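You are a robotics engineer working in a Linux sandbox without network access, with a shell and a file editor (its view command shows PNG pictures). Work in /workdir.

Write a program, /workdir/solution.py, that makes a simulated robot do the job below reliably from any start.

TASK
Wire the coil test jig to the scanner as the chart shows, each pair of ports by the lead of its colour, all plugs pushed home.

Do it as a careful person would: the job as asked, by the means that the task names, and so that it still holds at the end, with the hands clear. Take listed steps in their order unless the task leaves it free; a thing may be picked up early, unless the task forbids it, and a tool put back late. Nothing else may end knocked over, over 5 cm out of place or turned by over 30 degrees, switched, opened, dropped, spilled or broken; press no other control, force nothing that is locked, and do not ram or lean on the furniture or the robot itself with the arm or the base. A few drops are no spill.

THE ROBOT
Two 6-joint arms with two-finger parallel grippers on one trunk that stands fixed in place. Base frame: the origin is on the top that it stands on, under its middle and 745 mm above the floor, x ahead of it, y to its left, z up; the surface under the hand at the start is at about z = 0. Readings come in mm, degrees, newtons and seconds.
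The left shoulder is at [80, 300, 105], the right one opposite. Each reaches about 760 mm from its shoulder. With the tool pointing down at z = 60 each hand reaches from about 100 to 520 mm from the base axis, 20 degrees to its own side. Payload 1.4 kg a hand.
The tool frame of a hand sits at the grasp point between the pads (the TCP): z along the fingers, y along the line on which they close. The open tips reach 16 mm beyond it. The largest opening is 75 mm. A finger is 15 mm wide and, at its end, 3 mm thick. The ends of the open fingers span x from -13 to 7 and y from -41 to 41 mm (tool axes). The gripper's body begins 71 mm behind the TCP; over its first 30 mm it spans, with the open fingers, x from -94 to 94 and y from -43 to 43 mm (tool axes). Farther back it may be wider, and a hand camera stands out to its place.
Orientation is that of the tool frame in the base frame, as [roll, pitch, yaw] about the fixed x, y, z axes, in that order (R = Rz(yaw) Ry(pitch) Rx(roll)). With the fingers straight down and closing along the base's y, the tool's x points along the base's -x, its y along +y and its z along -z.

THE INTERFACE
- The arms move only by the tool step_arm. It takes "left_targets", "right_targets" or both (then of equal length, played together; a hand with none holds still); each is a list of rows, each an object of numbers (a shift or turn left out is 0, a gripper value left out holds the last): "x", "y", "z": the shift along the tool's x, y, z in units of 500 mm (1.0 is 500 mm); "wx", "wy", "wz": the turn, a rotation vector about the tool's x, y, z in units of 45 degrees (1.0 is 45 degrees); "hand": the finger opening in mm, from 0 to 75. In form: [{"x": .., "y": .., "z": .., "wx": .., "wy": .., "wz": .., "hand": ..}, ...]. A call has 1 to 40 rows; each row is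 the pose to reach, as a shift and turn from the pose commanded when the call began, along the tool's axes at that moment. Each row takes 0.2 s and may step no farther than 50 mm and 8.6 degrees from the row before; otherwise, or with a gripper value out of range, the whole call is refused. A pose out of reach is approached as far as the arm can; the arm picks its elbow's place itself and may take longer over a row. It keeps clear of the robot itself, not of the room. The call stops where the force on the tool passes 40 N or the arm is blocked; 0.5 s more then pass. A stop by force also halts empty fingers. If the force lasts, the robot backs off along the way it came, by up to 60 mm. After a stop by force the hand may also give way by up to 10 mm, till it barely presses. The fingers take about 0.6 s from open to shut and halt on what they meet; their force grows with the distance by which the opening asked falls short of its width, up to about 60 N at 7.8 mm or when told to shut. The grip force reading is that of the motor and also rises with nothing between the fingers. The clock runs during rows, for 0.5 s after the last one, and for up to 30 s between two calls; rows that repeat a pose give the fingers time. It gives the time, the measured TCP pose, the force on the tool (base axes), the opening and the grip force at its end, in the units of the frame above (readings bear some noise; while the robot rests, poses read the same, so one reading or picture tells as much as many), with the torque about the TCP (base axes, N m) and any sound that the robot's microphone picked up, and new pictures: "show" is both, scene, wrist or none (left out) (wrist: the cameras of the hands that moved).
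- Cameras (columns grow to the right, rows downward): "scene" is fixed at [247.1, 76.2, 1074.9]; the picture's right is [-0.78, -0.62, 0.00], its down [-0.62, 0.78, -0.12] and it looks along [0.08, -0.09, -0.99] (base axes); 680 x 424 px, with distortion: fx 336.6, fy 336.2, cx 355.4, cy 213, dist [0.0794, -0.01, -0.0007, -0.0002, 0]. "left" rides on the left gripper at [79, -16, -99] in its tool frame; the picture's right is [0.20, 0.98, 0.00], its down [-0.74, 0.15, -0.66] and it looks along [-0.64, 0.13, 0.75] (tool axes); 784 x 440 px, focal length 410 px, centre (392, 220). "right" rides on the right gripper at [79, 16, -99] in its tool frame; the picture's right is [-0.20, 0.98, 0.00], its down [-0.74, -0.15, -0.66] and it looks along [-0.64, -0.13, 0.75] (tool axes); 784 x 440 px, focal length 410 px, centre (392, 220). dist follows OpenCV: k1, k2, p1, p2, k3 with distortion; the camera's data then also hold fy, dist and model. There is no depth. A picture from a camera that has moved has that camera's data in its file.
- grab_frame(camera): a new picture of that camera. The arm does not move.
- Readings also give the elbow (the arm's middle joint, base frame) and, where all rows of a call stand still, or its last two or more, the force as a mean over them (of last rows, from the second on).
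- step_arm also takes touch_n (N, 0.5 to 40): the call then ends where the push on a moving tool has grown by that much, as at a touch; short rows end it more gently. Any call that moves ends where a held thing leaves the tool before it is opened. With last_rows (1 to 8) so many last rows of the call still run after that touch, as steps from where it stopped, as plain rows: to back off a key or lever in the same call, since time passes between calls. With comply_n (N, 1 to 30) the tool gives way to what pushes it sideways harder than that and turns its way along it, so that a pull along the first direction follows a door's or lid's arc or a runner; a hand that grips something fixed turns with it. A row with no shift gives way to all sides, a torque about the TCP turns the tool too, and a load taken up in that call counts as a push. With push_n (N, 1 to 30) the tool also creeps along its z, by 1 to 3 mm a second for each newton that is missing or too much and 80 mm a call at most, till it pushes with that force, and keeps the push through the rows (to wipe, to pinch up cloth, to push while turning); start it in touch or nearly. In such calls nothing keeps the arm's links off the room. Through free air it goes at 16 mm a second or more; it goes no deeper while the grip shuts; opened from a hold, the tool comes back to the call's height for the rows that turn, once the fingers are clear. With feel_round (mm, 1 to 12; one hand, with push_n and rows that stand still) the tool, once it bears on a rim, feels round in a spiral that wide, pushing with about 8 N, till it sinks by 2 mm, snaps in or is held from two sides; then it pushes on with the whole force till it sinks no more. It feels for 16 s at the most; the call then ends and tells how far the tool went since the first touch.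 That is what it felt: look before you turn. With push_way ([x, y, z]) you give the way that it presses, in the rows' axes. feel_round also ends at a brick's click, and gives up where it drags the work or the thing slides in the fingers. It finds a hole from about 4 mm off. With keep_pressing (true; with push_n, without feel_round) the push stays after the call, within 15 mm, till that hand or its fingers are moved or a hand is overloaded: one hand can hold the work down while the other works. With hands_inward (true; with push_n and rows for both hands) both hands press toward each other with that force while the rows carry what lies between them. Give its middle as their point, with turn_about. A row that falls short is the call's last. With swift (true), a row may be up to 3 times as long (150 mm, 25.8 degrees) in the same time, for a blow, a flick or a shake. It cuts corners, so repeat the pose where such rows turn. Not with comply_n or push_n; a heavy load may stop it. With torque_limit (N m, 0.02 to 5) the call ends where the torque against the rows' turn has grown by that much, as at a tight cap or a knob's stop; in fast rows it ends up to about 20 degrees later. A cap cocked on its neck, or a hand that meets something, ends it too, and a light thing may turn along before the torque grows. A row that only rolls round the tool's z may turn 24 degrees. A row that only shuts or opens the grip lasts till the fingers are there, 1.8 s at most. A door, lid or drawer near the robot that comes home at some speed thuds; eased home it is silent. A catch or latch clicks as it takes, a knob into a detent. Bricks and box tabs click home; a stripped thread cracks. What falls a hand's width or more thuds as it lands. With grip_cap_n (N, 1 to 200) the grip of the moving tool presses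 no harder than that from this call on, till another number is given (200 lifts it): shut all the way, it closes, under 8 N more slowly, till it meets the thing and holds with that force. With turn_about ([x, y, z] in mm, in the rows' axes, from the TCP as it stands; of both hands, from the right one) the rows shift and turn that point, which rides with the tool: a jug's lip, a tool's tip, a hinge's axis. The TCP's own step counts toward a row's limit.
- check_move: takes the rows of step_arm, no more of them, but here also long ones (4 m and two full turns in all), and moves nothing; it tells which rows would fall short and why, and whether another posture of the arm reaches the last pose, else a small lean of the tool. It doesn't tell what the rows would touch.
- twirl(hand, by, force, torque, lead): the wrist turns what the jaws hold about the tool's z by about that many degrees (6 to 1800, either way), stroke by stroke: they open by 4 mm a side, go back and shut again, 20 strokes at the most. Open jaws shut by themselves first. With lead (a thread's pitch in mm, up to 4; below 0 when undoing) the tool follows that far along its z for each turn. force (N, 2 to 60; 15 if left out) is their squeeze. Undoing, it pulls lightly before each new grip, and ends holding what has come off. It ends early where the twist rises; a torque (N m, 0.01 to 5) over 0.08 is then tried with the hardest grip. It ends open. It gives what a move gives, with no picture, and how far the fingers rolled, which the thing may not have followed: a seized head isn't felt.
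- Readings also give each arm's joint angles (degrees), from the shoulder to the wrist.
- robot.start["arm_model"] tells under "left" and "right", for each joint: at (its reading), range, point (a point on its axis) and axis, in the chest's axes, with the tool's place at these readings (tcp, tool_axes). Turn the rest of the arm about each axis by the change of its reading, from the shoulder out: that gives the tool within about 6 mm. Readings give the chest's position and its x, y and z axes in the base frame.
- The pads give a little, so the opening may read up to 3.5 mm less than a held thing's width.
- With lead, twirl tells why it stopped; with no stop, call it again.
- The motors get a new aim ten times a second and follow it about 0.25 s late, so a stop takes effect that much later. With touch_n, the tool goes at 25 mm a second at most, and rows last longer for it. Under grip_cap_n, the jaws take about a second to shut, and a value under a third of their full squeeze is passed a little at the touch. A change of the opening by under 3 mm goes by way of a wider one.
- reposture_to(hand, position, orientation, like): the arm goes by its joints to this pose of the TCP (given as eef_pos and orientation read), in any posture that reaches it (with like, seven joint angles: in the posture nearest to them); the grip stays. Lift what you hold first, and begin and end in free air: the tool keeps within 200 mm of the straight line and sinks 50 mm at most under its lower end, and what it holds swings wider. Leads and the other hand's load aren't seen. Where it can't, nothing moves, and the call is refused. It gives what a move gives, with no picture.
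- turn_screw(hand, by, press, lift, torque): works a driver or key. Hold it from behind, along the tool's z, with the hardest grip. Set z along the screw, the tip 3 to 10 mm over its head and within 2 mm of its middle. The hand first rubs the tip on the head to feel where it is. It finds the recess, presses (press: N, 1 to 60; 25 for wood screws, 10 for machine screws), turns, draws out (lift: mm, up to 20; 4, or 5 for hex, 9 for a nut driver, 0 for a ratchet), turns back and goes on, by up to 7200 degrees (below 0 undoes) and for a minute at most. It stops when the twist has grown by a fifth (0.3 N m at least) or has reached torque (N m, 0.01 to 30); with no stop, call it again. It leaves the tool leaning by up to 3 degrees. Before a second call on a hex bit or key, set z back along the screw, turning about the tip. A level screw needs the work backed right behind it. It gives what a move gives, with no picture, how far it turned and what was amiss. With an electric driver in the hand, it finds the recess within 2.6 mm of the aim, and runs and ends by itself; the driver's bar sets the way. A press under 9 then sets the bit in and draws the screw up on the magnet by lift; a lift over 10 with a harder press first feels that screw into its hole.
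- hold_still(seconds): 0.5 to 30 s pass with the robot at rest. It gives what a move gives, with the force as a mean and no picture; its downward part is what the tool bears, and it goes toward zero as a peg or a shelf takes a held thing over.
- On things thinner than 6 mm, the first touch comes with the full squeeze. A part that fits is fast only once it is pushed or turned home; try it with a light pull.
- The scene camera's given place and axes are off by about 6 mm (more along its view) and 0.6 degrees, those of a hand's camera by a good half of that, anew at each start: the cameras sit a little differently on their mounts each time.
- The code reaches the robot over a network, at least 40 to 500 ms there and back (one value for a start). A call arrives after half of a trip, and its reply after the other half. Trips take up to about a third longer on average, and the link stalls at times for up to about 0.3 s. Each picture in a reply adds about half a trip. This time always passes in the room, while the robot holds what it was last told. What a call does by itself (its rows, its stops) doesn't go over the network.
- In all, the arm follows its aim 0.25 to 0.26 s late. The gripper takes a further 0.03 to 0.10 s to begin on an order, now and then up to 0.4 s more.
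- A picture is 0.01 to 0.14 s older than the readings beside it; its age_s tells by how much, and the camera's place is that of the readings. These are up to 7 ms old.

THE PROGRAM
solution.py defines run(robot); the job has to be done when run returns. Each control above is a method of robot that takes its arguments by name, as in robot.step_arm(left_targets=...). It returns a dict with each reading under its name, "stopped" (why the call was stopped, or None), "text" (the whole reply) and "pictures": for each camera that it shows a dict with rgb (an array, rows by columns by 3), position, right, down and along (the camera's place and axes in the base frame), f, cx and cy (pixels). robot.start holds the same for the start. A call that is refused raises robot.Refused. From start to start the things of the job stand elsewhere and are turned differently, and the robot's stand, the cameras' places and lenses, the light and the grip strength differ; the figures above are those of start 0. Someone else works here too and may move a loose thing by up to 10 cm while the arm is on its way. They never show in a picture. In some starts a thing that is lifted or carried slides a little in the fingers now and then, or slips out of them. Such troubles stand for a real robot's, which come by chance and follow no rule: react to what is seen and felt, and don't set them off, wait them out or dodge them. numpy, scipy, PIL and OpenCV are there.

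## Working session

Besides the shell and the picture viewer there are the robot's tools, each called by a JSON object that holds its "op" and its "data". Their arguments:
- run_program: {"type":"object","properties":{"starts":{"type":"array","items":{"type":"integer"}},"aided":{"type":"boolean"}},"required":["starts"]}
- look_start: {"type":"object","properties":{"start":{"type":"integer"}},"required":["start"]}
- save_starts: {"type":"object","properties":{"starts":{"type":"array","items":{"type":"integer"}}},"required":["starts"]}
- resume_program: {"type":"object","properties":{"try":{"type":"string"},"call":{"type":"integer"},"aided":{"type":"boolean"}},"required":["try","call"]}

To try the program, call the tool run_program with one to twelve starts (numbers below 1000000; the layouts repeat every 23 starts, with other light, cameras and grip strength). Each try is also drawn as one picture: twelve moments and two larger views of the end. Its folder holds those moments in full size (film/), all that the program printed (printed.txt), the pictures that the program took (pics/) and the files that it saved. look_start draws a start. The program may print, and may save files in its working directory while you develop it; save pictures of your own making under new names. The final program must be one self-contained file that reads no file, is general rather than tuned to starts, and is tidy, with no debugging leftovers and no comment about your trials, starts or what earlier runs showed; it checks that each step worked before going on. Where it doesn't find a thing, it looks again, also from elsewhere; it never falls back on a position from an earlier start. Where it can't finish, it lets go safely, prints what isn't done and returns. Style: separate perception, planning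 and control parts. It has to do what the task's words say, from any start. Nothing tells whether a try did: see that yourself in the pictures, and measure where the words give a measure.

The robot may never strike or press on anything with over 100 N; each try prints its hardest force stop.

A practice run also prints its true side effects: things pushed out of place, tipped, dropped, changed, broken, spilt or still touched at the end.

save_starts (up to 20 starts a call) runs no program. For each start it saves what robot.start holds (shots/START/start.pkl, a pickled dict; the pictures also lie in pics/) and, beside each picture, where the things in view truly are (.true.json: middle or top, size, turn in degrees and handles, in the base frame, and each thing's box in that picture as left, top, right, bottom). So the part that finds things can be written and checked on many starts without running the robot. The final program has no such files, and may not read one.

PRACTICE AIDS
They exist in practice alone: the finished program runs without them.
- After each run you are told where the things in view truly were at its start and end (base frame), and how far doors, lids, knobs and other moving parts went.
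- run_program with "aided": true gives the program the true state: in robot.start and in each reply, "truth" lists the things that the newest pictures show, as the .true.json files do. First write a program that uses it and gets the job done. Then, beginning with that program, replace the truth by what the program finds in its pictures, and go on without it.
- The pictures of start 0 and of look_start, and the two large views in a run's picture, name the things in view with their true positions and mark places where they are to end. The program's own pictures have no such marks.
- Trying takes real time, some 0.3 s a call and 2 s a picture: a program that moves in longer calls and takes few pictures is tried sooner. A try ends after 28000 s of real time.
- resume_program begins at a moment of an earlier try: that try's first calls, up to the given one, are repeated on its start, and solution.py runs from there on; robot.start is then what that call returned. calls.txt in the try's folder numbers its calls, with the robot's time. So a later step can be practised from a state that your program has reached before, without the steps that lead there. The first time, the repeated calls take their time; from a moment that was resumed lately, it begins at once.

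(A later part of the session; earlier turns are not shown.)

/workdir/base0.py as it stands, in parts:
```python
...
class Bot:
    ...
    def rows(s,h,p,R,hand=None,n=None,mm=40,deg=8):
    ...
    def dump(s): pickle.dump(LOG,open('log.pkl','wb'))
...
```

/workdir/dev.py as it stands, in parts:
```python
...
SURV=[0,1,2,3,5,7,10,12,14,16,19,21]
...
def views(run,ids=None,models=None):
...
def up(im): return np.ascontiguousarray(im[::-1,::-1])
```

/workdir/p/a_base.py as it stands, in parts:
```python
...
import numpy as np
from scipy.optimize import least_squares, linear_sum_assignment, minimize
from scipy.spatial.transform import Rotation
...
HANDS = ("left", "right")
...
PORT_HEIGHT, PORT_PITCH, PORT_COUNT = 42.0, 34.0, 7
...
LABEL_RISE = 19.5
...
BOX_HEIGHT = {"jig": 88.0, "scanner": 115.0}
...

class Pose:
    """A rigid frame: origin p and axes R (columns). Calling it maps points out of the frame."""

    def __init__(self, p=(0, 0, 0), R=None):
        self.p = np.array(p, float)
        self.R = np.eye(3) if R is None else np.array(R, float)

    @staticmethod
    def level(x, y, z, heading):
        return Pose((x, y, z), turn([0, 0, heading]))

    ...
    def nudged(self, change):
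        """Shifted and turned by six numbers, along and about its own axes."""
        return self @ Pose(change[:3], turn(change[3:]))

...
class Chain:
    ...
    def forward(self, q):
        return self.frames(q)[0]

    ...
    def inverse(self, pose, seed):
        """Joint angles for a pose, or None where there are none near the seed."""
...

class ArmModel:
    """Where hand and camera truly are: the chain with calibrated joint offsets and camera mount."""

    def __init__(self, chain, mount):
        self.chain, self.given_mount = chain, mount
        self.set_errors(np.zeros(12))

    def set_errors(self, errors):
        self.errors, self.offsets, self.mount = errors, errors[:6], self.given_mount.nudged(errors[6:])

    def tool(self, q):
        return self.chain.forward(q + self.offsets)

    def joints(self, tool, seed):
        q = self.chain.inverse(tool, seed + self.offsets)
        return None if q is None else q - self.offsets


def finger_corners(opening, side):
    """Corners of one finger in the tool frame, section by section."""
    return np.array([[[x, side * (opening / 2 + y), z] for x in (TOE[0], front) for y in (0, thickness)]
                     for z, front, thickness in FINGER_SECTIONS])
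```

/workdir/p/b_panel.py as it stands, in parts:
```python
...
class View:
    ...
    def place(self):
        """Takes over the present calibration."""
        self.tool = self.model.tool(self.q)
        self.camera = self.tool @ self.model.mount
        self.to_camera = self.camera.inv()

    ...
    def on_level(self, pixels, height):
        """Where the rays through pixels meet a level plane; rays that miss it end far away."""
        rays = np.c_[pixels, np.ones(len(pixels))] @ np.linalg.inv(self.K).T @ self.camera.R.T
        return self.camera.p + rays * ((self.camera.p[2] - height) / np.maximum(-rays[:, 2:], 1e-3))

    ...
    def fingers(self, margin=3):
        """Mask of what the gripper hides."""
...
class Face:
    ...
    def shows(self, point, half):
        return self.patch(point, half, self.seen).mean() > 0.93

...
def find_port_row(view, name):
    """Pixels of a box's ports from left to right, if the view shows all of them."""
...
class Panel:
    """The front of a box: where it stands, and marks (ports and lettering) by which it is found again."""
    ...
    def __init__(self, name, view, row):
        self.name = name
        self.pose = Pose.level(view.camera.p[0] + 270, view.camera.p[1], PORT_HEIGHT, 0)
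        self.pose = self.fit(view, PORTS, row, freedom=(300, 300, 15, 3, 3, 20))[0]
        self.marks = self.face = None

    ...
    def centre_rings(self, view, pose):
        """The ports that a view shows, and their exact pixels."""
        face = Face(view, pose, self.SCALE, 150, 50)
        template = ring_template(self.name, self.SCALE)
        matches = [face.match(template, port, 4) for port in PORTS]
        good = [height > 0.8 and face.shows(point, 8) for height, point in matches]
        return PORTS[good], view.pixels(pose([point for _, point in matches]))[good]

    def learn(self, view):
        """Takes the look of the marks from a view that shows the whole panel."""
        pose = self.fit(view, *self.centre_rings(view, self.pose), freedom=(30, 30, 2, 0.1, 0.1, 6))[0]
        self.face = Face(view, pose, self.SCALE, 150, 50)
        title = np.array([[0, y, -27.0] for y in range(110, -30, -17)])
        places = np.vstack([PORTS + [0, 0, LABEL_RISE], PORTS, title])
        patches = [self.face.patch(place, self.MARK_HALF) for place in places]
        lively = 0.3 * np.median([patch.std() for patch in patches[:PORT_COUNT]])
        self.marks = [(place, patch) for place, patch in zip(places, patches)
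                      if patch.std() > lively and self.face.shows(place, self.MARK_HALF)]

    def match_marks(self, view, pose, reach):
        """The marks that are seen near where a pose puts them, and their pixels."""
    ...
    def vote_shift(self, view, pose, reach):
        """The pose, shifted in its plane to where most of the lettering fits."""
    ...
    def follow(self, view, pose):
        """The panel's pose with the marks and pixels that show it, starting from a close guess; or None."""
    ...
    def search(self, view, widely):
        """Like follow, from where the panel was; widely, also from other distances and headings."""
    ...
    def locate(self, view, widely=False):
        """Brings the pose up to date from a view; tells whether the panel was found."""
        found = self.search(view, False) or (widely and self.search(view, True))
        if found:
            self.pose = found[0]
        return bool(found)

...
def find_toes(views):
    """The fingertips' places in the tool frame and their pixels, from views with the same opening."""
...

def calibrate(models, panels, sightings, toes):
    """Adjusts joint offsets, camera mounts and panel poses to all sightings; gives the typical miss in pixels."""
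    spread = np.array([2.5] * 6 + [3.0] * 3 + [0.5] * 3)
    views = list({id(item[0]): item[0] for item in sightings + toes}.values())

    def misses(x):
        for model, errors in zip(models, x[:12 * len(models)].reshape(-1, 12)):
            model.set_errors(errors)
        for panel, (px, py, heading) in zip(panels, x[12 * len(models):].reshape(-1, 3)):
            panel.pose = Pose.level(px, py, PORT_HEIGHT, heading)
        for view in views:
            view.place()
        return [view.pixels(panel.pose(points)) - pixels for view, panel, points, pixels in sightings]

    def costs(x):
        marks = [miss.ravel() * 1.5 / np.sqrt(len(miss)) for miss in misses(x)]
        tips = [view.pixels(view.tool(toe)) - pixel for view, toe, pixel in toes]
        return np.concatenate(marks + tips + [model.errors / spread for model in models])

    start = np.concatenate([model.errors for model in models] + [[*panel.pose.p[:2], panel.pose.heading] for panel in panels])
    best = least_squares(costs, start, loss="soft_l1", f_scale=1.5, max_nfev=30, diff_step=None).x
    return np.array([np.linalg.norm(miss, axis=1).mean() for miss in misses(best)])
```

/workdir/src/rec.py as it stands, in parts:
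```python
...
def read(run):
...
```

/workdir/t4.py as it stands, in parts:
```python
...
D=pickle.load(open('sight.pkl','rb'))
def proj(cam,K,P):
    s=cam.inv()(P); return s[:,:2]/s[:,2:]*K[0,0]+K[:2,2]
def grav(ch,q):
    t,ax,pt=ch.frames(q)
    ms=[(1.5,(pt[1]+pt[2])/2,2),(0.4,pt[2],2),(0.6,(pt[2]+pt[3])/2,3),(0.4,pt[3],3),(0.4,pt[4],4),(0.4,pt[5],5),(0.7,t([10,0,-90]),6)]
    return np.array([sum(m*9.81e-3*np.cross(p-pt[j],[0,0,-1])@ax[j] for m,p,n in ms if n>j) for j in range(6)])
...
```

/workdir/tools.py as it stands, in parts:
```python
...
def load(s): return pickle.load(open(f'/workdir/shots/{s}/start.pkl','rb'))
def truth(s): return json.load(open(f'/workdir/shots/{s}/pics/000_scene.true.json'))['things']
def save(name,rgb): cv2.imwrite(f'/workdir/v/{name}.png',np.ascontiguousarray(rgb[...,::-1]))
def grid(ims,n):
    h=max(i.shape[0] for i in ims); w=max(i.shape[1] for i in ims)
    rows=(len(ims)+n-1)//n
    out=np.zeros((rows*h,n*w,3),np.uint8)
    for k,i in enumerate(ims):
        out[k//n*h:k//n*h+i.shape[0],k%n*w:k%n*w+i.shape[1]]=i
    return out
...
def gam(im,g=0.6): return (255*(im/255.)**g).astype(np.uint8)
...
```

```bash
cd /workdir; cat > t5.py <<'E'
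from dev import *
from b_panel import *
import pickle
from t4 import proj,grav
cal=pickle.load(open('cal.pkl','rb'))
for s in (0,16,10):
    V,M,L=views(f'016_start{s}')
    for h in HANDS: M[h].set_errors(cal[s][0][h])
    for v in V.values(): v.place()
    for h,n in zip(HANDS,('jig','scanner')):
        k=(1,h); P=Panel(n,V[k],find_port_row(V[k],n)); P.learn(V[k])
        P.locate(V[2,h],True); base=P.pose; m=M[h]; rows=[]
        for i in range(2,41):
            v=V[i,h]; f=P.search(v,False)
            if not f: rows.append('   -'); continue
            sp=np.array([1,.3,.3,1,1,1])
            x=least_squares(lambda x:np.r_[(proj(m.tool(v.q+x)@m.mount,v.K,base(f[1]))-f[2]).ravel(),0.3*x/sp],np.zeros(6))
            rows.append(f'{i:2d} {v.q-V[2,h].q} -> {x.x} {len(f[1])} {np.abs(x.fun[:-6]).mean():.2f}')
        if (s,h) in ((0,'left'),(16,'right')): print(s,h,V[2,h].q,grav(m.chain,V[2,h].q)); print('\n'.join(rows))
E
python t5.py
```

```text
0 left [ 42.7  -10.38 122.08  34.79 116.43  34.36] [ 0.    4.54  6.25  0.85 -0.09 -0.  ]
 2 [0. 0. 0. 0. 0. 0.] -> [-0.04  0.03 -0.07  0.06 -0.07 -0.03] 21 0.10
 3 [ 0.71 -0.05  0.04 -0.2   0.09 -0.01] -> [ 0.27  0.08 -0.09 -0.14 -0.11 -0.03] 21 0.10
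 4 [-0.06 -0.05  0.04 -0.18  0.11  0.02] -> [-0.05  0.08 -0.06 -0.16 -0.06 -0.04] 21 0.10
 5 [-0.08  0.53  0.08 -0.19  0.01 -0.02] -> [ 0.03  0.1  -0.04 -0.17  0.08  0.03] 20 0.10
 6 [-0.1  -0.44 -0.04 -0.17  0.04 -0.07] -> [-0.    0.03 -0.04 -0.12 -0.05  0.04] 21 0.10
 7 [-0.07 -0.51  1.39 -0.02  0.07  0.03] -> [ 0.02  0.06 -0.06 -0.15 -0.02 -0.03] 20 0.10
 8 [-0.23 -0.42 -1.06 -0.06 -0.05 -0.07] -> [ 0.21 -0.02  0.08 -0.29  0.13  0.08] 21 0.11
 9 [-0.04 -0.52 -0.61  1.07  0.09  0.01] -> [ 0.01  0.08 -0.07 -0.08 -0.03 -0.04] 21 0.09
10 [-0.02 -0.38 -0.61 -0.62  0.05  0.06] -> [-0.03 -0.   -0.   -0.28 -0.04 -0.05] 21 0.10
11 [-0.03 -0.41 -0.52 -0.55  1.1   0.03] -> [-0.18  0.05 -0.18 -0.07 -0.18 -0.22] 20 0.11
12 [-0.18 -0.48 -0.49 -0.33 -1.16 -0.04] -> [ 0.15  0.09 -0.02 -0.25 -0.06  0.05] 21 0.10
13 [-0.22 -0.45 -0.44 -0.42 -0.78  0.51] -> [ 0.18  0.07 -0.05 -0.15 -0.05  0.17] 21 0.10
14 [-0.11 -0.4  -0.48 -0.33 -0.72 -0.77] -> [ 0.09  0.05 -0.03 -0.19 -0.09 -0.08] 21 0.10
15 [-0.26 -0.41 -0.46 -0.37  0.86 -0.68] -> [ 0.22  0.05 -0.05 -0.14 -0.02 -0.  ] 21 0.10
16 [-0.19 -0.43 -0.39 -0.39  3.06 -0.61] -> [ 0.11  0.01 -0.09 -0.15 -0.23 -0.17] 18 0.10
17 [-0.1  -0.48 -0.31 -0.45  6.99 -0.64] -> [ 0.04 -0.02 -0.14 -0.1  -0.22 -0.24] 10 0.10
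   -
   -
20 [-0.04 -0.43 -0.32 -0.4   9.   -0.11] -> [ 0.   -0.04 -0.17 -0.08 -0.   -0.24] 9 0.11
21 [-0.01 -0.42 -0.32 -0.39  4.92 -0.04] -> [-0.08  0.01 -0.14 -0.11 -0.13 -0.24] 15 0.12
22 [-0.03 -0.4  -0.34 -0.35  0.89 -0.08] -> [ 0.05  0.05 -0.05 -0.16  0.12  0.03] 21 0.10
23 [-0.04 -0.44 -0.33 -0.33 -3.2  -0.08] -> [ 0.04  0.13 -0.04 -0.17  0.09  0.11] 21 0.10
24 [-0.06 -0.32 -0.38 -0.21 -7.23  0.05] -> [ 0.05  0.09 -0.01 -0.22  0.08  0.12] 20 0.09
25 [  0.02  -0.35  -0.32  -0.29 -15.2   -0.01] -> [-0.03  0.16  0.01 -0.19  0.15  0.34] 19 0.09
26 [ 0.01 -0.37 -0.32 -0.26 -8.72 -0.04] -> [ 0.01  0.14 -0.   -0.21 -0.18  0.25] 20 0.09
27 [-0.08 -0.36 -0.25 -0.37 -0.92 -0.04] -> [ 0.13  0.05 -0.07 -0.13 -0.09  0.07] 21 0.10
28 [-0.15 -0.3  -0.31 -0.28 -0.7   1.36] -> [ 0.18  0.02 -0.04 -0.19 -0.09 -0.1 ] 21 0.10
29 [-0.1  -0.28 -0.35 -0.25 -0.66  3.19] -> [ 0.12  0.01 -0.   -0.21 -0.11 -0.12] 21 0.11
30 [-0.15 -0.34 -0.27 -0.36 -0.71  7.02] -> [ 0.13 -0.    0.02 -0.2  -0.08 -0.13] 20 0.10
31 [-0.16 -0.31 -0.34 -0.23 -0.55 15.33] -> [ 0.11 -0.08  0.18 -0.4  -0.03 -0.27] 18 0.12
32 [-0.07 -0.34 -0.27 -0.28 -0.54 12.87] -> [ 0.01 -0.06  0.12 -0.36 -0.08 -0.05] 18 0.11
33 [-0.13 -0.37 -0.22 -0.3  -0.58  8.58] -> [ 0.02  0.05 -0.04 -0.23 -0.16 -0.04] 20 0.14
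34 [-0.16 -0.29 -0.34 -0.2  -0.59  4.43] -> [ 0.12 -0.    0.05 -0.27 -0.11  0.02] 20 0.10
35 [-0.2  -0.35 -0.3  -0.26 -0.61  0.64] -> [ 0.19  0.09 -0.02 -0.18 -0.07  0.12] 21 0.10
36 [-0.11 -0.3  -0.28 -0.24 -0.53 -3.42] -> [ 0.15  0.06 -0.06 -0.16 -0.15  0.1 ] 21 0.09
37 [-0.15 -0.34 -0.21 -0.29 -0.52 -7.33] -> [ 0.2   0.11 -0.15 -0.05 -0.19  0.16] 21 0.09
38 [ -0.11  -0.36  -0.25  -0.2   -0.57 -15.2 ] -> [ 0.24  0.14 -0.14 -0.05 -0.13  0.34] 21 0.11
39 [-0.19 -0.3  -0.26 -0.25 -0.53 -9.  ] -> [ 0.27  0.08 -0.1  -0.06 -0.16 -0.12] 21 0.10
40 [-0.11 -0.3  -0.26 -0.24 -0.53 -0.74] -> [ 0.13  0.06 -0.03 -0.17 -0.12 -0.11] 21 0.10Traceback (most recent call last):
  File "/workdir/t5.py", line 11, in <module>
    k=(1,h); P=Panel(n,V[k],find_port_row(V[k],n)); P.learn(V[k])
               ~~~~~^^^^^^^^^^^^^^^^^^^^^^^^^^^^^^
  File "/workdir/p/b_panel.py", line 157, in __init__
    self.pose = self.fit(view, PORTS, row, freedom=(300, 300, 15, 3, 3, 20))[0]
                ~~~~~~~~^^^^^^^^^^^^^^^^^^^^^^^^^^^^^^^^^^^^^^^^^^^^^^^^^^^^
  File "/workdir/p/b_panel.py", line 165, in fit
    change = least_squares(lambda x: np.r_[misses(x).ravel(), 0.4 * x / freedom], np.zeros(6), loss="soft_l1", f_scale=0.6).x
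             ~~~~~~~~~~~~~^^^^^^^^^^^^^^^^^^^^^^^^^^^^^^^^^^^^^^^^^^^^^^^^^^^^^^^^^^^^^^^^^^^^^^^^^^^^^^^^^^^^^^^^^^^^^^^^^
    return func(*args, **kwargs)
    vector_fun = VectorFunction(
        fun_wrapped,
    ...<6 lines>...
        workers=workers
    )
    self._update_fun()
    ~~~~~~~~~~~~~~~~^^
    self.f = self.fun_wrapped(xp_copy(self.x))
             ~~~~~~~~~~~~~~~~^^^^^^^^^^^^^^^^^
    return np.atleast_1d(self.fun(x))
                         ~~~~~~~~^^^
    return self.f(x, *self.args, **self.kwargs)
           ~~~~~~^^^^^^^^^^^^^^^^^^^^^^^^^^^^^^
  File "/workdir/p/b_panel.py", line 165, in <lambda>
    change = least_squares(lambda x: np.r_[misses(x).ravel(), 0.4 * x / freedom], np.zeros(6), loss="soft_l1", f_scale=0.6).x
                                           ~~~~~~^^^
  File "/workdir/p/b_panel.py", line 164, in <lambda>
    misses = lambda change: view.pixels(level.nudged(change)(points)) - pixels
                            ~~~~~~~~~~~~~~~~~~~~~~~~~~~~~~~~~~~~~~~~~~^~~~~~~~
TypeError: unsupported operand type(s) for -: 'float' and 'NoneType'
```

```bash
cd /workdir; cat > t6.py <<'E'
from dev import *
import pickle,sys
from t4 import proj,grav,D
def feats(ch,o,mode):
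    q=o['q']; d=np.radians(q-np.array([0,10,95,50,90,0]))
    F=[np.ones(6)*2.0]
    if 'g' in mode: F.append((o['g']-[0,5,6,.8,0,0])*np.array([0,.15,.15,.8,.8,.8]))
    if 's' in mode: F.append(d*1.5)
    if 'q' in mode: F.append(d*d*1.0)
    if 'b' in mode: F.append(np.clip(o['dq'],-1,1)*0.15)
    return np.array(F)
def fit(s,mode):
    S,M,P,T=D[s]; tc=[t['centre'] for t in truth(s) if 'scanner' in t['name']][0]
    for o in S:
        o['g']=grav(M[o['k'][1]].chain,o['q']); o['F']=feats(None,o,mode)
    nf=len(S[0]['F']); n=6*nf+6; ms=np.array([2.2]*3+[.25]*3)
    def res(x,raw=False):
        E={h:x[i*n:(i+1)*n] for i,h in enumerate(HANDS)}
        mt={h:M[h].given_mount.nudged(E[h][:6]*ms) for h in HANDS}
        pp={'jig':Pose.level(*x[2*n:2*n+2],42,x[2*n+2]),'scanner':Pose.level(*x[2*n+3:2*n+5],42,x[2*n+5])}
        out=[]
        for o in S:
            h=o['k'][1]; q=o['q']+(E[h][6:].reshape(nf,6)*o['F']).sum(0)
            r=proj(M[h].chain.forward(q)@mt[h],o['K'],pp[o['name']](o['pts']))-o['pix']
            out.append(r if raw else np.r_[r.mean(0)/1.0,(r-r.mean(0)).ravel()/0.6])
        toe=[(proj(mt[h],K,a[None])[0]-p)/0.6 for h,a,p,K in T]
        if raw: return out,toe,E
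        return np.concatenate(out+toe+[x[:2*n]])
    x0=np.r_[np.zeros(2*n),P['jig'].p[:2],P['jig'].heading,tc[0]-52.5,tc[1],0]
    R=least_squares(res,x0,max_nfev=10); x=R.x
    r,toe,E=res(x,True)
    ev=R.cost+0.5*np.linalg.slogdet(R.jac.T@R.jac)[1]
    return np.r_[ev,np.mean([np.linalg.norm(a,axis=1).mean() for a in r]),np.abs(toe).max()*.6,x[2*n+3:]-[tc[0]-52.5,tc[1],0]],x[2*n:2*n+3],E,toe
for mode in ('','g','s','gs','sq','gsq','gsb','gsqb'):
    A=[fit(s,mode) for s in SURV if s!=14]; a=np.array([t[0] for t in A])
    print(mode,'evidence %.0f px %.2f toe %.1f'%tuple(a[:,:3].mean(0)),'mean',a[:,3:].mean(0),'sd',a[:,3:].std(0),flush=True)
print(np.array([t[1] for t in A]).T)
print(np.mean([np.array(t[2][h]).reshape(-1,6) for t in A for h in HANDS],0)); print(np.std([np.array(t[2][h]).reshape(-1,6) for t in A for h in HANDS],0))
E
export OMP_NUM_THREADS=1; time python t6.py
```

```text
 evidence 219 px 2.05 toe 0.9 mean [-1.9  -0.49 -0.08] sd [8.01 6.75 0.9 ]
g evidence 201 px 1.63 toe 0.8 mean [-0.65 -0.62 -0.11] sd [8.93 6.94 0.91]
s evidence 176 px 1.39 toe 1.0 mean [-2.88 -0.7  -0.05] sd [7.57 6.67 0.92]
gs evidence 175 px 1.27 toe 0.8 mean [-3.64 -0.85 -0.09] sd [7.72 6.88 0.95]
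sq evidence 173 px 1.14 toe 0.9 mean [-3.31 -0.39 -0.02] sd [7.44 6.72 0.96]
gsq evidence 173 px 1.06 toe 0.7 mean [-4.03 -0.48 -0.06] sd [7.6  6.71 0.96]
gsb evidence 167 px 0.86 toe 0.7 mean [-2.59 -0.18  0.01] sd [7.76 6.79 0.94]
gsqb evidence 168 px 0.71 toe 0.6 mean [-3.02 -0.15  0.01] sd [7.7  6.27 0.92]
[[435.38 421.13 414.26 440.48 456.92 460.51 442.44 426.3  441.49 424.9  437.  ]
 [ 69.05  75.77  72.37 114.14 163.37  71.04 171.76 272.56 187.04 166.21  86.35]
 [  0.27  -3.65   0.45  -0.76  -4.72  -1.78   1.75   1.07   5.14   1.96   6.88]]
[[-0.01 -0.3  -0.45  0.17  0.16  0.02]
 [-0.04 -0.16  0.21  0.17 -0.13  0.06]
 [ 0.   -0.07  0.01  0.5   0.6   0.34]
 [ 0.09  0.16  0.05  0.13  0.18 -0.19]
 [-0.13 -0.27 -0.08  0.14  0.31  0.14]
 [ 0.16  0.21  0.21 -0.46 -0.76 -0.89]]
[[0.71 1.01 1.76 0.78 0.75 0.72]
 [0.49 0.34 0.56 0.76 0.7  1.13]
 [0.   0.2  0.3  0.42 0.52 0.48]
 [0.47 0.34 0.31 0.27 0.26 0.19]
 [0.6  0.28 0.37 0.31 0.58 0.2 ]
 [0.53 0.44 0.25 0.32 0.72 0.64]]
real	0m49.822s
user	0m49.385s
sys	0m0.189s
```

```bash
cd /workdir; python - <<'E'
s=open('p/a_base.py').read()
a=s.index('class ArmModel'); b=s.index('def finger_corners')
s=s[:a]+'''class ArmModel:
    """Where hand and camera truly are: the chain with calibrated joint offsets, joint gains and camera mount."""

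    SPREAD = np.repeat([2.2, 0.02, 2.2, 0.25], [6, 6, 3, 3])
    MID_POSTURE = np.array([0, 10, 95, 50, 90, 0])

    def __init__(self, chain, mount):
        self.chain, self.given_mount = chain, mount
        self.set_errors(np.zeros(len(self.SPREAD)))

    def set_errors(self, errors):
        self.errors, self.gains, self.mount = errors, 1 + errors[6:12], self.given_mount.nudged(errors[12:])
        self.offsets = errors[:6] - errors[6:12] * self.MID_POSTURE

    def tool(self, q):
        return self.chain.forward(q * self.gains + self.offsets)

    def joints(self, tool, seed):
        q = self.chain.inverse(tool, seed * self.gains + self.offsets)
        return None if q is None else (q - self.offsets) / self.gains


'''+s[b:]
open('p/a_base.py','w').write(s)
s=open('p/b_panel.py').read()
a=s.index('def calibrate')
s=s[:a]+'''def adjust(models, panels, sightings, toes):
    """Fits the arm models and the panels' poses to all sightings; gives each one's miss in pixels."""
    views = list({id(item[0]): item[0] for item in sightings + toes}.values())
    split = len(models) * len(ArmModel.SPREAD)

    def misses(x):
        for model, errors in zip(models, np.split(x[:split], len(models))):
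            model.set_errors(errors * ArmModel.SPREAD)
        for panel, (px, py, heading) in zip(panels, x[split:].reshape(-1, 3)):
            panel.pose = Pose.level(px, py, PORT_HEIGHT, heading)
        for view in views:
            view.place()
        return [view.pixels(panel.pose(points)) - pixels for view, panel, points, pixels in sightings]

    def costs(x):
        marks = [np.r_[miss.mean(axis=0), (miss - miss.mean(axis=0)).ravel() / 0.6] for miss in misses(x)]
        tips = [(view.pixels(view.tool(toe)) - pixel) / 0.6 for view, toe, pixel in toes]
        return np.concatenate(marks + tips + [x[:split]])

    start = [model.errors / ArmModel.SPREAD for model in models] + [[*panel.pose.p[:2], panel.pose.heading] for panel in panels]
    best = least_squares(costs, np.concatenate(start), loss="soft_l1", f_scale=4, max_nfev=12).x
    return np.array([np.linalg.norm(miss, axis=1).mean() for miss in misses(best)])


def discover_panels(panels, views):
    """Adds the panels that are not known yet and whose whole row of ports shows in one of the views."""
    for name, view in itertools.product(BOX_HEIGHT, views):
        row = None if name in panels else find_port_row(view, name)
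        if row is not None:
            panel = Panel(name, view, row)
            if panel.learn(view):
                panels[name] = panel


def calibrate(panels, views):
    """Calibrates the arms from views of the panels and the fingertips; tells whether all fits together."""
    models = list({id(view.model): view.model for view in views}.values())
    toes = []
    for model, is_open in itertools.product(models, (True, False)):
        alike = [view for view in views if view.model is model and (view.opening > 20) == is_open]
        toes += find_toes(alike) if len(alike) > 1 else []
    sightings = [panel.first_sighting for panel in panels.values()]
    adjust(models, list(panels.values()), sightings, toes)
    for reach in (50, 16):
        found = [(view, panel, panel.follow(view, panel.vote_shift(view, panel.pose, reach))) for view in views for panel in panels.values()]
        sightings = [(view, panel, *seen[1:]) for view, panel, seen in found if seen and len(seen[1]) >= 7]
        misses = adjust(models, list(panels.values()), sightings, toes)
    counts = [sum(view.model is model for view, *_ in sightings) for model in models]
    return min(counts) >= 4 and np.percentile(misses, 80) < 5
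'''
s=s.replace('''        """Takes the look of the marks from a view that shows the whole panel."""
        pose = self.fit(view, *self.centre_rings(view, self.pose), freedom=(30, 30, 2, 0.1, 0.1, 6))[0]
''','''        """Takes the look of the marks from a view; tells whether it showed the whole panel well."""
        ports, pixels = self.centre_rings(view, self.pose)
        if len(ports) < PORT_COUNT:
            return False
        pose = self.fit(view, ports, pixels, freedom=(30, 30, 2, 0.1, 0.1, 6))[0]
        self.first_sighting = view, self, ports, pixels
''')
s=s.replace('''and self.face.shows(place, self.MARK_HALF)]
''','''and self.face.shows(place, self.MARK_HALF)]
        return sum(place[2] == LABEL_RISE for place, _ in self.marks) == PORT_COUNT
''')
s=s.replace("self.marks = self.face = None","self.marks = self.face = self.first_sighting = None")
open('p/b_panel.py','w').write(s)
E
cat > t2.py <<'E'
from dev import *
from b_panel import *
import time,pickle
out={}
for s in SURV:
    V,M,L=views(f'015_start{s}'); t=time.time()
    panels={}
    discover_panels(panels,[V[i,h] for i in (4,5,6,7,3) for h in HANDS])
    ok=calibrate(panels,list(V.values()))
    print(s,ok,round(time.time()-t,1),[(n,P.pose.p[:2],round(P.pose.heading,1),[k for k,v in V.items() if v is P.first_sighting[0]]) for n,P in panels.items()],[t['centre'] for t in truth(s) if 'scanner' in t['name']])
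    for P in panels.values(): P.first_sighting=None
    out[s]=({h:M[h].errors for h in HANDS},panels)
pickle.dump(out,open('cal.pkl','wb'))
E
cat >> dev.py <<'E'
def survey(s,run=None,ids=None):
    import pickle
    e,P=pickle.load(open('/workdir/cal.pkl','rb'))[s]
    V,M,L=views(run or f'015_start{s}',ids)
    for h in HANDS: M[h].set_errors(e[h])
    for v in V.values(): v.place()
    return V,M,P
E
export OMP_NUM_THREADS=1; python t2.py
cat > t7.py <<'E'
from dev import *
H=[];ims=[]
for s in SURV:
    V,M,P=survey(s,ids=(1,2))
    row=np.zeros((24,720,3),np.uint8)
    for n,h in enumerate(HANDS):
        hist=np.zeros(360)
        for i in (1,2):
            v=V[i,h]; rgb=v.rgb.astype(np.float32)
            br=v.grey>np.percentile(v.grey,60); w=np.median(rgb[br],axis=0)
            hsv=cv2.cvtColor(rgb/w,cv2.COLOR_RGB2HSV)
            vv,uu=np.mgrid[:440,:784]; p=v.on_level(np.c_[uu.ravel(),vv.ravel()],3).reshape(440,784,3)
            m=(hsv[...,1]>.45)&(hsv[...,2]>.25)&(p[...,0]>80)&(p[...,0]<400)&(abs(p[...,1])<350)
            hist+=np.bincount(hsv[...,0][m].astype(int)%360,minlength=360)
            for c,(a,b) in dict(r=(345,370),o=(12,34),y=(38,62),g=(100,160),b=(200,235),p=(255,295)).items():
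                k=m&((hsv[...,0]-a)%360<b-a)
                if k.sum()>200: H.append((c,np.median((hsv[...,0][k]+20)%360-20),np.median(hsv[...,1][k]),np.median(hsv[...,2][k])))
        print(s,h,w,end='; ')
        for x in range(360):
            col=cv2.cvtColor(np.float32([[[x,1,1]]]),cv2.COLOR_HSV2RGB)[0,0]*255
            row[n*12:n*12+11,((x+30)%360)*2:((x+30)%360)*2+2]=col*min(1,np.log1p(hist[x])/6)
    ims.append(row)
print()
for c in 'roygbp':
    a=np.array([h[1:] for h in H if h[0]==c]); print(c,a.min(0),np.median(a,0),a.max(0))
save('a',grid(ims,1))
E
python t7.py
```

```text
0 False 5.1 [('jig', array([429.12,  75.52]), np.float64(1.6), [(4, 'left')]), ('scanner', array([ 447.75, -204.14]), np.float64(1.0), [(4, 'right')])] [[497.0, -210.0, 58.0]]
1 True 5.0 [('jig', array([416.1 ,  80.53]), np.float64(-2.7), [(4, 'left')]), ('scanner', array([ 434.19, -207.45]), np.float64(0.2), [(4, 'right')])] [[497.0, -210.0, 58.0]]
2 False 3.1 [('scanner', array([ 435.89, -202.31]), np.float64(1.6), [(4, 'right')])] [[497.0, -210.0, 58.0]]
3 True 4.9 [('jig', array([440.35, 112.41]), np.float64(-1.5), [(4, 'left')]), ('scanner', array([ 432.18, -167.56]), np.float64(-1.7), [(4, 'right')])] [[498.0, -160.0, 58.0]]
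5 True 5.3 [('jig', array([455.4 , 157.25]), np.float64(-5.8), [(4, 'left')]), ('scanner', array([ 428.76, -123.86]), np.float64(-2.2), [(4, 'right')])] [[497.0, -110.0, 58.0]]
7 True 5.2 [('jig', array([459.54,  72.63]), np.float64(-1.6), [(4, 'left')]), ('scanner', array([ 444.97, -207.97]), np.float64(0.4), [(4, 'right')])] [[497.0, -210.0, 58.0]]
10 False 4.5 [('jig', array([458.47, 190.79]), np.float64(-0.9), [(4, 'left')]), ('scanner', array([ 459.63, -114.43]), np.float64(0.0), [(4, 'right')])] [[497.0, -110.0, 58.0]]
12 True 4.7 [('jig', array([426.95, 268.39]), np.float64(-0.8), [(4, 'left')]), ('scanner', array([450.65, -21.25]), np.float64(-2.3), [(4, 'left')])] [[497.0, -10.0, 58.0]]
14 False 3.3 [('jig', array([426.49, 275.19]), np.float64(5.6), [(4, 'left')])] [[497.0, -10.0, 58.0]]
16 False 5.0 [('jig', array([441.19, 186.31]), np.float64(5.7), [(4, 'left')]), ('scanner', array([ 446.62, -100.37]), np.float64(2.0), [(4, 'right')])] [[497.0, -110.0, 58.0]]
19 False 4.8 [('jig', array([418.92, 165.06]), np.float64(2.5), [(4, 'left')]), ('scanner', array([ 426.61, -112.74]), np.float64(-0.6), [(4, 'right')])] [[497.0, -110.0, 58.0]]
21 True 4.8 [('jig', array([422.09,  95.26]), np.float64(9.9), [(4, 'left')]), ('scanner', array([ 433.18, -187.1 ]), np.float64(4.2), [(4, 'right')])] [[498.0, -210.0, 58.0]]
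0 left [196. 195. 194.]; 0 right [195. 194. 197.]; 1 left [193. 185. 177.]; 1 right [177. 171. 164.]; 2 left [190. 184. 189.]; 2 right [156. 154. 159.]; 3 left [210. 209. 211.]; 3 right [171. 177. 183.]; 5 left [161. 159. 167.]; 5 right [158. 157. 166.]; 7 left [194. 189. 192.]; 7 right [165. 159. 160.]; 10 left [185. 183. 184.]; 10 right [160. 157. 157.]; 12 left [165. 164. 165.]; 12 right [208. 196. 194.]; 14 left [210. 210. 215.]; 14 right [232. 232. 237.]; 16 left [189. 186. 188.]; 16 right [161. 158. 162.]; 19 left [126. 126. 127.]; 19 right [178. 174. 171.]; 21 left [180. 170. 169.]; 21 right [155. 153. 155.]; 
r [0.75 0.63 0.52] [1.69 0.73 0.76] [3.01 0.78 0.88]
o [16.79  0.55  0.79] [21.86  0.76  0.99] [23.52  0.83  1.12]
y [43.52  0.62  0.62] [46.74  0.77  0.93] [48.24  0.84  1.1 ]
g [126.79   0.54   0.4 ] [129.73   0.6    0.54] [131.47   0.65   0.68]
b [222.55   0.57   0.54] [223.52   0.71   0.79] [227.51   0.75   0.97]
p [272.37   0.52   0.55] [273.73   0.59   0.76] [275.85   0.62   0.85]
```

View /workdir/v/a.png

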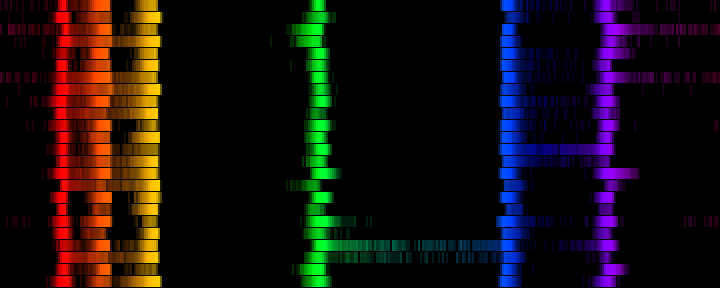

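```bash
cd /workdir; cat > t8.py <<'E'
from dev import *
from b_panel import *
import b_panel
old=b_panel.adjust
def adj(m,p,S,T):
    r=old(m,p,S,T); print('   ',' '.join(f'{[k for k,v in V.items() if v is s[0]][0][0]}{[k for k,v in V.items() if v is s[0]][0][1][0]}{s[1].name[0]}{len(s[2])}:{x:.1f}' for s,x in zip(S,r)),'toes',np.array([np.abs(v.pixels(v.tool(a))-b).max() for v,a,b in T]).round(1)); return r
b_panel.adjust=adj
for s in (0,10,16,19):
    V,M,L=views(f'015_start{s}'); panels={}
    discover_panels(panels,[V[i,h] for i in (4,5,6,7,3) for h in HANDS]); print(s)
    calibrate(panels,list(V.values()))
V,M,L=views(f'015_start2'); ims=[]
for k in ((4,'left'),(5,'left')):
    v=V[k]; im=gam(v.rgb).copy(); c,_=cv2.findContours(v.fingers(),cv2.RETR_LIST,cv2.CHAIN_APPROX_NONE); cv2.drawContours(im,c,-1,(255,0,0),1); ims.append(up(im))
save('a',grid(ims,2))
E
export OMP_NUM_THREADS=1; python t8.py
```

```text
0
    4lj7:0.1 4rs7:0.1 toes [0.1 0.2 0.3 0.1 0.4 0.3]
    0rs17:5.5 0lj7:2.4 1rs10:1.2 2rj21:2.8 2rs9:5.9 2ls10:4.9 3lj14:4.4 4rs22:4.9 4lj22:1.8 5rs22:1.7 5lj21:1.3 5ls18:0.9 6rs21:5.9 6lj10:1.2 7rs18:4.9 7lj7:7.5 toes [1.  0.8 0.8 0.6 1.  0.4]
    0rs17:5.6 0lj7:2.4 1rj11:0.8 1rs10:1.3 2rj21:4.1 2rs9:5.9 2ls9:4.5 3lj14:4.4 4rs22:5.2 4lj22:1.8 5rj21:2.0 5rs22:1.0 5lj21:1.2 5ls19:0.7 6rs21:6.3 6lj10:1.2 7rs18:5.0 7lj7:7.5 toes [1.1 0.8 0.8 0.6 0.9 0.4]
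10
    4lj7:5.8 4rs7:0.2 toes [1.8 1.4 0.3 0.4 0.7 0.3]
    0rs7:1.2 0lj14:18.2 2rj7:4.2 2rs7:3.6 2lj12:6.8 3rs13:0.6 4rs19:1.9 4lj21:15.5 5rs19:0.8 6rs11:1.3 6lj20:19.1 7rs8:0.9 7lj18:6.8 toes [0.7 0.3 0.7 0.8 2.  0.5]
    0rs7:1.2 0lj14:18.7 2rj10:6.3 2rs7:3.5 2lj13:7.9 3rs13:0.8 4rs19:1.8 4lj21:16.2 5rs19:0.8 6rs11:1.0 6lj20:19.7 7rs8:0.9 7lj18:6.5 toes [0.7 0.2 0.7 0.8 1.9 0.5]
16
    4lj7:0.1 4rs7:0.1 toes [0.3 0.  0.2 0.3 0.5 0.4]
    0rs7:1.2 0lj13:5.7 1lj13:1.4 2rj8:1.3 2rs8:2.5 2lj12:6.1 3rs14:1.5 3ls7:4.8 4rs19:0.8 4lj23:4.7 4ls10:5.0 5rs19:4.0 5lj21:7.6 6rs12:1.4 6lj21:4.4 7rs8:0.5 7lj21:7.0 toes [0.7 0.5 0.2 1.9 0.8 0.3]
    0rs7:1.8 0lj13:7.0 1lj14:1.7 2rj16:2.5 2rs10:2.0 2lj14:4.7 2ls7:1.5 3rs14:2.0 3ls7:7.9 4rs19:1.0 4lj23:6.1 4ls10:3.7 5rj18:1.2 5rs19:2.9 5lj21:3.9 5ls18:4.5 6rs12:1.6 6lj21:4.5 7rs8:1.4 7lj21:6.1 toes [1.1 0.6 0.4 3.2 2.  0.3]
19
    4lj7:0.1 4rs7:0.0 toes [0.2 0.  0.3 0.1 0.2 0.3]
    0lj14:4.1 1lj12:1.8 2rs7:1.7 2lj12:7.6 3rs15:2.6 4rs19:1.1 4lj21:7.1 4ls10:7.4 5rs19:1.4 5lj21:4.9 6rs9:0.3 6lj21:8.5 7rs8:1.9 7lj20:6.8 toes [0.5 0.3 0.2 1.8 0.8 0.6]
    0lj14:3.5 1lj12:1.6 2rs7:1.7 2lj12:6.1 3rs15:2.2 4rs19:0.9 4lj21:5.7 4ls10:5.2 5rj9:1.0 5rs19:0.6 5lj21:2.4 5ls19:3.6 6rs9:0.4 6lj21:7.8 7rs8:1.8 7lj20:6.0 toes [0.2 0.4 0.2 1.6 0.3 0.7]
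```

View /workdir/v/a.png

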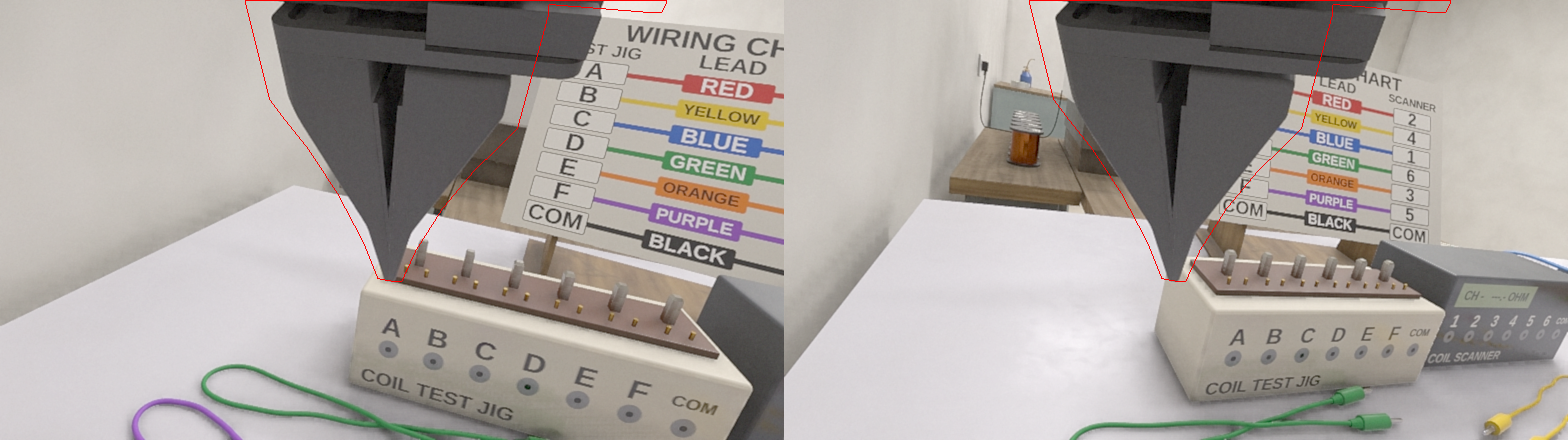

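```bash
cd /workdir; python - <<'E'
s=open('p/a_base.py').read()
s=s.replace("from scipy.optimize import least_squares, linear_sum_assignment, minimize","from scipy.optimize import linear_sum_assignment")
s=s.replace('''class Pose:
''','''def robust_fit(misses, spread, start=None, rounds=4, outlier=2.0):
    """Parameters, expected within a spread of zero, that make the misses (in units of their noise) small."""
    spread = np.asarray(spread, float)
    x = np.zeros(len(spread)) if start is None else start / spread
    for _ in range(rounds):
        now = misses(x * spread)
        J = np.column_stack([(misses((x + nudge) * spread) - now) / 1e-4 for nudge in np.eye(len(x)) * 1e-4])
        weights = np.ones(len(now))
        for _ in range(6):
            step = np.linalg.solve(J.T * weights @ J + np.eye(len(x)), -J.T * weights @ now - x)
            weights = 1 / (1 + ((now + J @ step) / outlier) ** 2)
        x = x + step
    return x * spread


class Pose:
''')
open('p/a_base.py','w').write(s)
s=open('p/b_panel.py').read()
s=s.replace('''        change = least_squares(lambda x: np.r_[misses(x).ravel(), 0.4 * x / freedom], np.zeros(6), loss="soft_l1", f_scale=0.6).x
''','''        change = robust_fit(lambda x: misses(x).ravel() / 0.3, freedom)
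''')
a=s.index('def adjust'); b=s.index('def discover_panels')
s=s[:a]+'''def adjust(models, panels, sightings, toes):
    """Fits the arm models and the panels' poses to all sightings; gives each one's miss in pixels."""
    views = list({id(item[0]): item[0] for item in sightings + toes}.values())
    split = len(models) * len(ArmModel.SPREAD)
    before = [Pose.level(*panel.pose.p[:2], PORT_HEIGHT, panel.pose.heading) for panel in panels]

    def misses(x):
        for model, errors in zip(models, np.split(x[:split], len(models))):
            model.set_errors(errors)
        for panel, pose, (dx, dy, heading) in zip(panels, before, x[split:].reshape(-1, 3)):
            panel.pose = pose @ Pose.level(dx, dy, 0, heading)
        for view in views:
            view.place()
        return [view.pixels(panel.pose(points)) - pixels for view, panel, points, pixels in sightings]

    def costs(x):
        marks = [np.r_[miss.mean(axis=0), (miss - miss.mean(axis=0)).ravel() / 0.6] for miss in misses(x)]
        return np.concatenate(marks + [(view.pixels(view.tool(toe)) - pixel) / 0.6 for view, toe, pixel in toes])

    spread = np.r_[np.tile(ArmModel.SPREAD, len(models)), np.tile([100, 100, 20], len(panels))]
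    start = np.concatenate([model.errors for model in models] + [np.zeros(3 * len(panels))])
    return np.array([np.linalg.norm(miss, axis=1).mean() for miss in misses(robust_fit(costs, spread, start, 3, 4.0))])


'''+s[b:]
s=s.replace('''    for reach in (50, 16):
        found''','''    for reach in (50, 16, 16):
        for panel in panels.values():
            panel.learn(panel.first_sighting[0])
        found''')
open('p/b_panel.py','w').write(s)
E
export OMP_NUM_THREADS=1; python t8.py | grep -v 4lj7 | awk 'NR%4==0 || NR%4==1'; python t2.py
```

```text
0
    0rs17:6.6 0lj7:2.4 1rj11:1.0 1rs10:0.5 2rj21:2.4 2rs9:3.7 2ls9:1.9 3lj14:3.7 4rs22:3.9 4lj22:2.3 5rj21:0.4 5rs22:0.3 5lj21:0.9 5ls19:1.3 6rs21:3.4 6lj10:0.7 7rs18:5.9 7lj7:8.2 toes [1.1 0.8 0.4 0.3 0.5 0.3]
10
    0rs7:1.4 0lj15:0.8 2rj14:0.8 2rs7:0.7 2lj13:0.6 2ls19:0.4 3rs13:0.5 4rs19:0.4 4lj21:1.2 5rj19:0.7 5rs19:0.3 6rs11:0.9 6lj20:0.5 7rs8:2.3 7lj18:1.8 toes [0.4 0.2 0.4 0.2 0.8 0.3]
16
    0rs7:4.6 0lj12:6.3 1lj14:1.2 2rj16:1.5 2rs9:0.9 2lj13:2.5 3rs13:2.0 3ls7:7.1 4rs18:2.7 4lj22:2.7 4ls10:0.4 5rj19:0.4 5rs18:0.8 5lj21:1.9 5ls18:1.6 6rs12:0.7 6lj21:0.8 7rs8:2.7 7lj21:2.1 toes [1.2 0.7 0.2 2.2 2.6 0.4]
19
    0lj14:1.8 1lj12:0.6 2lj12:0.2 3rs15:3.1 4rs19:0.7 4lj21:1.0 4ls10:1.1 5rj14:0.4 5rs19:0.7 5lj21:1.1 5ls19:0.5 6rs9:0.5 6lj21:0.3 7rs8:1.7 7lj20:2.3 toes [0.3 0.2 0.3 0.2 0.5 0.2]
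0 True 5.8 [('jig', array([427.84,  75.29]), np.float64(1.4), [(4, 'left')]), ('scanner', array([ 446.17, -203.66]), np.float64(0.6), [(4, 'right')])] [[497.0, -210.0, 58.0]]
1 True 5.7 [('jig', array([420.94,  77.04]), np.float64(-3.3), [(4, 'left')]), ('scanner', array([ 435.76, -212.02]), np.float64(-0.2), [(4, 'right')])] [[497.0, -210.0, 58.0]]
2 False 3.4 [('scanner', array([ 434.11, -202.56]), np.float64(0.9), [(4, 'right')])] [[497.0, -210.0, 58.0]]
3 True 5.6 [('jig', array([441.37, 113.92]), np.float64(-0.7), [(4, 'left')]), ('scanner', array([ 437.54, -166.67]), np.float64(-0.8), [(4, 'right')])] [[498.0, -160.0, 58.0]]
5 True 5.4 [('jig', array([458.57, 162.54]), np.float64(-4.7), [(4, 'left')]), ('scanner', array([ 436.5 , -118.18]), np.float64(-1.1), [(4, 'right')])] [[497.0, -110.0, 58.0]]
7 True 5.5 [('jig', array([458.82,  72.73]), np.float64(-1.5), [(4, 'left')]), ('scanner', array([ 444.77, -207.4 ]), np.float64(0.6), [(4, 'right')])] [[497.0, -210.0, 58.0]]
10 True 5.2 [('jig', array([443.58, 169.38]), np.float64(1.4), [(4, 'left')]), ('scanner', array([ 455.51, -118.19]), np.float64(-0.9), [(4, 'right')])] [[497.0, -110.0, 58.0]]
12 True 5.4 [('jig', array([425.03, 271.74]), np.float64(1.0), [(4, 'left')]), ('scanner', array([449.85, -14.29]), np.float64(-0.4), [(4, 'left')])] [[497.0, -10.0, 58.0]]
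14 False 3.3 [('jig', array([425.71, 276.77]), np.float64(5.1), [(4, 'left')])] [[497.0, -10.0, 58.0]]
16 True 5.5 [('jig', array([444.72, 184.94]), np.float64(4.8), [(4, 'left')]), ('scanner', array([ 447.18, -100.87]), np.float64(1.4), [(4, 'right')])] [[497.0, -110.0, 58.0]]
19 True 5.2 [('jig', array([425.59, 163.21]), np.float64(1.5), [(4, 'left')]), ('scanner', array([ 432.23, -112.64]), np.float64(-0.7), [(4, 'right')])] [[497.0, -110.0, 58.0]]
21 True 5.6 [('jig', array([440.34,  82.82]), np.float64(6.4), [(4, 'left')]), ('scanner', array([ 439.28, -201.77]), np.float64(1.4), [(4, 'right')])] [[498.0, -210.0, 58.0]]
```

```bash
cd /workdir; cat > t9.py <<'E'
from dev import *
import pickle,sys
from t4 import proj,grav,D
# which single extra nonlinear feature explains the most?
def fit(s,h,extra):
    S,M,P,T=D[s]; S=[o for o in S if o['k'][1]==h]; T=[t for t in T if t[0]==h]; m=M[h]
    F=[np.array([np.ones(6)]+[f(o) for f in extra]) for o in S]; nf=len(F[0])
    sp=np.r_[[2.2]*3,[.25]*3,[2.2]*6,[.6]*(6*nf-6),[15,15,2]*2]
    def res(x,raw=False):
        mt=m.given_mount.nudged(x[:6]); pp={n:P[n]@Pose.level(*x[k:k+2],0,x[k+2]) for n,k in zip(P,(-6,-3))}
        out=[]
        for o,f in zip(S,F):
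            r=proj(m.chain.forward(o['q']+(x[6:-6].reshape(nf,6)*f).sum(0))@mt,o['K'],pp[o['name']](o['pts']))-o['pix']
            out.append(np.r_[r.mean(0)/.7,(r-r.mean(0)).ravel()/0.4])
        return np.concatenate(out+[(proj(mt,K,a[None])[0]-p)/0.6 for h,a,p,K in T])
    x=robust_fit(res,sp,rounds=3,outlier=100); r=res(x)
    J=np.column_stack([(res(x+d*sp)-r)/1e-4 for d in np.eye(len(x))*1e-4])
    return .5*(r@r+((x/sp)**2).sum()+np.linalg.slogdet(J.T@J+np.eye(len(x)))[1]),x[12:-6]
for s in D:
    for o in D[s][0]: o['g']=grav(D[s][1][o['k'][1]].chain,o['q'])
R=np.radians
X={'none':[],'b':[lambda o:np.clip(o['dq'],-1,1)],'g':[lambda o:o['g']/[1,4,4,.7,.7,.3]],'tg':[lambda o:np.tanh(o['g']/.1)]}
for k in (1,2,3,4,6): X[f'sin{k}']=[lambda o,k=k:np.sin(k*R(o['q'])),lambda o,k=k:np.cos(k*R(o['q']))]
for n,e in X.items():
    a=[fit(s,h,e) for s in (0,16,2,21,19,12) for h in HANDS]
    print(n,np.round([t[0] for t in a]),round(sum(t[0] for t in a)),np.mean([t[1] for t in a],0),flush=True)
E
export OMP_NUM_THREADS=1; time python t9.py
```

```text
none [355. 553. 433. 299. 141. 156. 197. 162. 153. 126. 199.  67.] 2842 []
b [103. 250. 255. 126. 117. 139. 146. 155. 148.  96. 148.  64.] 1747 [-0.03  0.06  0.1  -0.07 -0.24 -0.33]
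g [233. 498. 400. 262. 119. 136. 179. 159. 125. 103. 189.  63.] 2465 [ 0.   -0.3  -0.02  0.12  0.07 -0.09]
tg [276. 543. 424. 295. 127. 146. 182. 163. 134. 124. 192.  66.] 2672 [ 0.    0.01  0.    0.11  0.1  -0.01]
sin1 [143. 359. 207. 127. 101. 116. 138. 137. 121.  95. 140.  61.] 1746 [ 0.69  0.23  0.32  0.11 -0.58 -0.27  0.05  0.11 -0.16  0.48  0.13 -0.41]
sin2 [138. 331. 174. 117. 105. 120. 132. 143. 120.  94. 144.  64.] 1683 [ 0.26  0.24 -0.16  0.36  0.13 -0.17 -0.25  0.2  -0.12  0.05  0.53 -0.3 ]
sin3 [136. 311. 162. 118. 110. 131. 131. 147. 126.  93. 155.  66.] 1686 [ 0.08  0.21 -0.05  0.2   0.4  -0.12 -0.35  0.21  0.15 -0.18 -0.11 -0.32]
sin4 [130. 332. 185. 122. 116. 138. 131. 153. 130.  90. 161.  65.] 1753 [ 0.05  0.04  0.05 -0.03 -0.08 -0.12 -0.31  0.15  0.01 -0.21 -0.26 -0.2 ]
sin6 [132. 304. 199. 123. 113. 142. 146. 160. 143.  92. 164.  66.] 1784 [ 0.08 -0.14  0.06 -0.03  0.3   0.19 -0.3   0.11  0.06  0.1   0.07  0.08]
real	0m12.424s
user	0m12.048s
sys	0m0.122s
```

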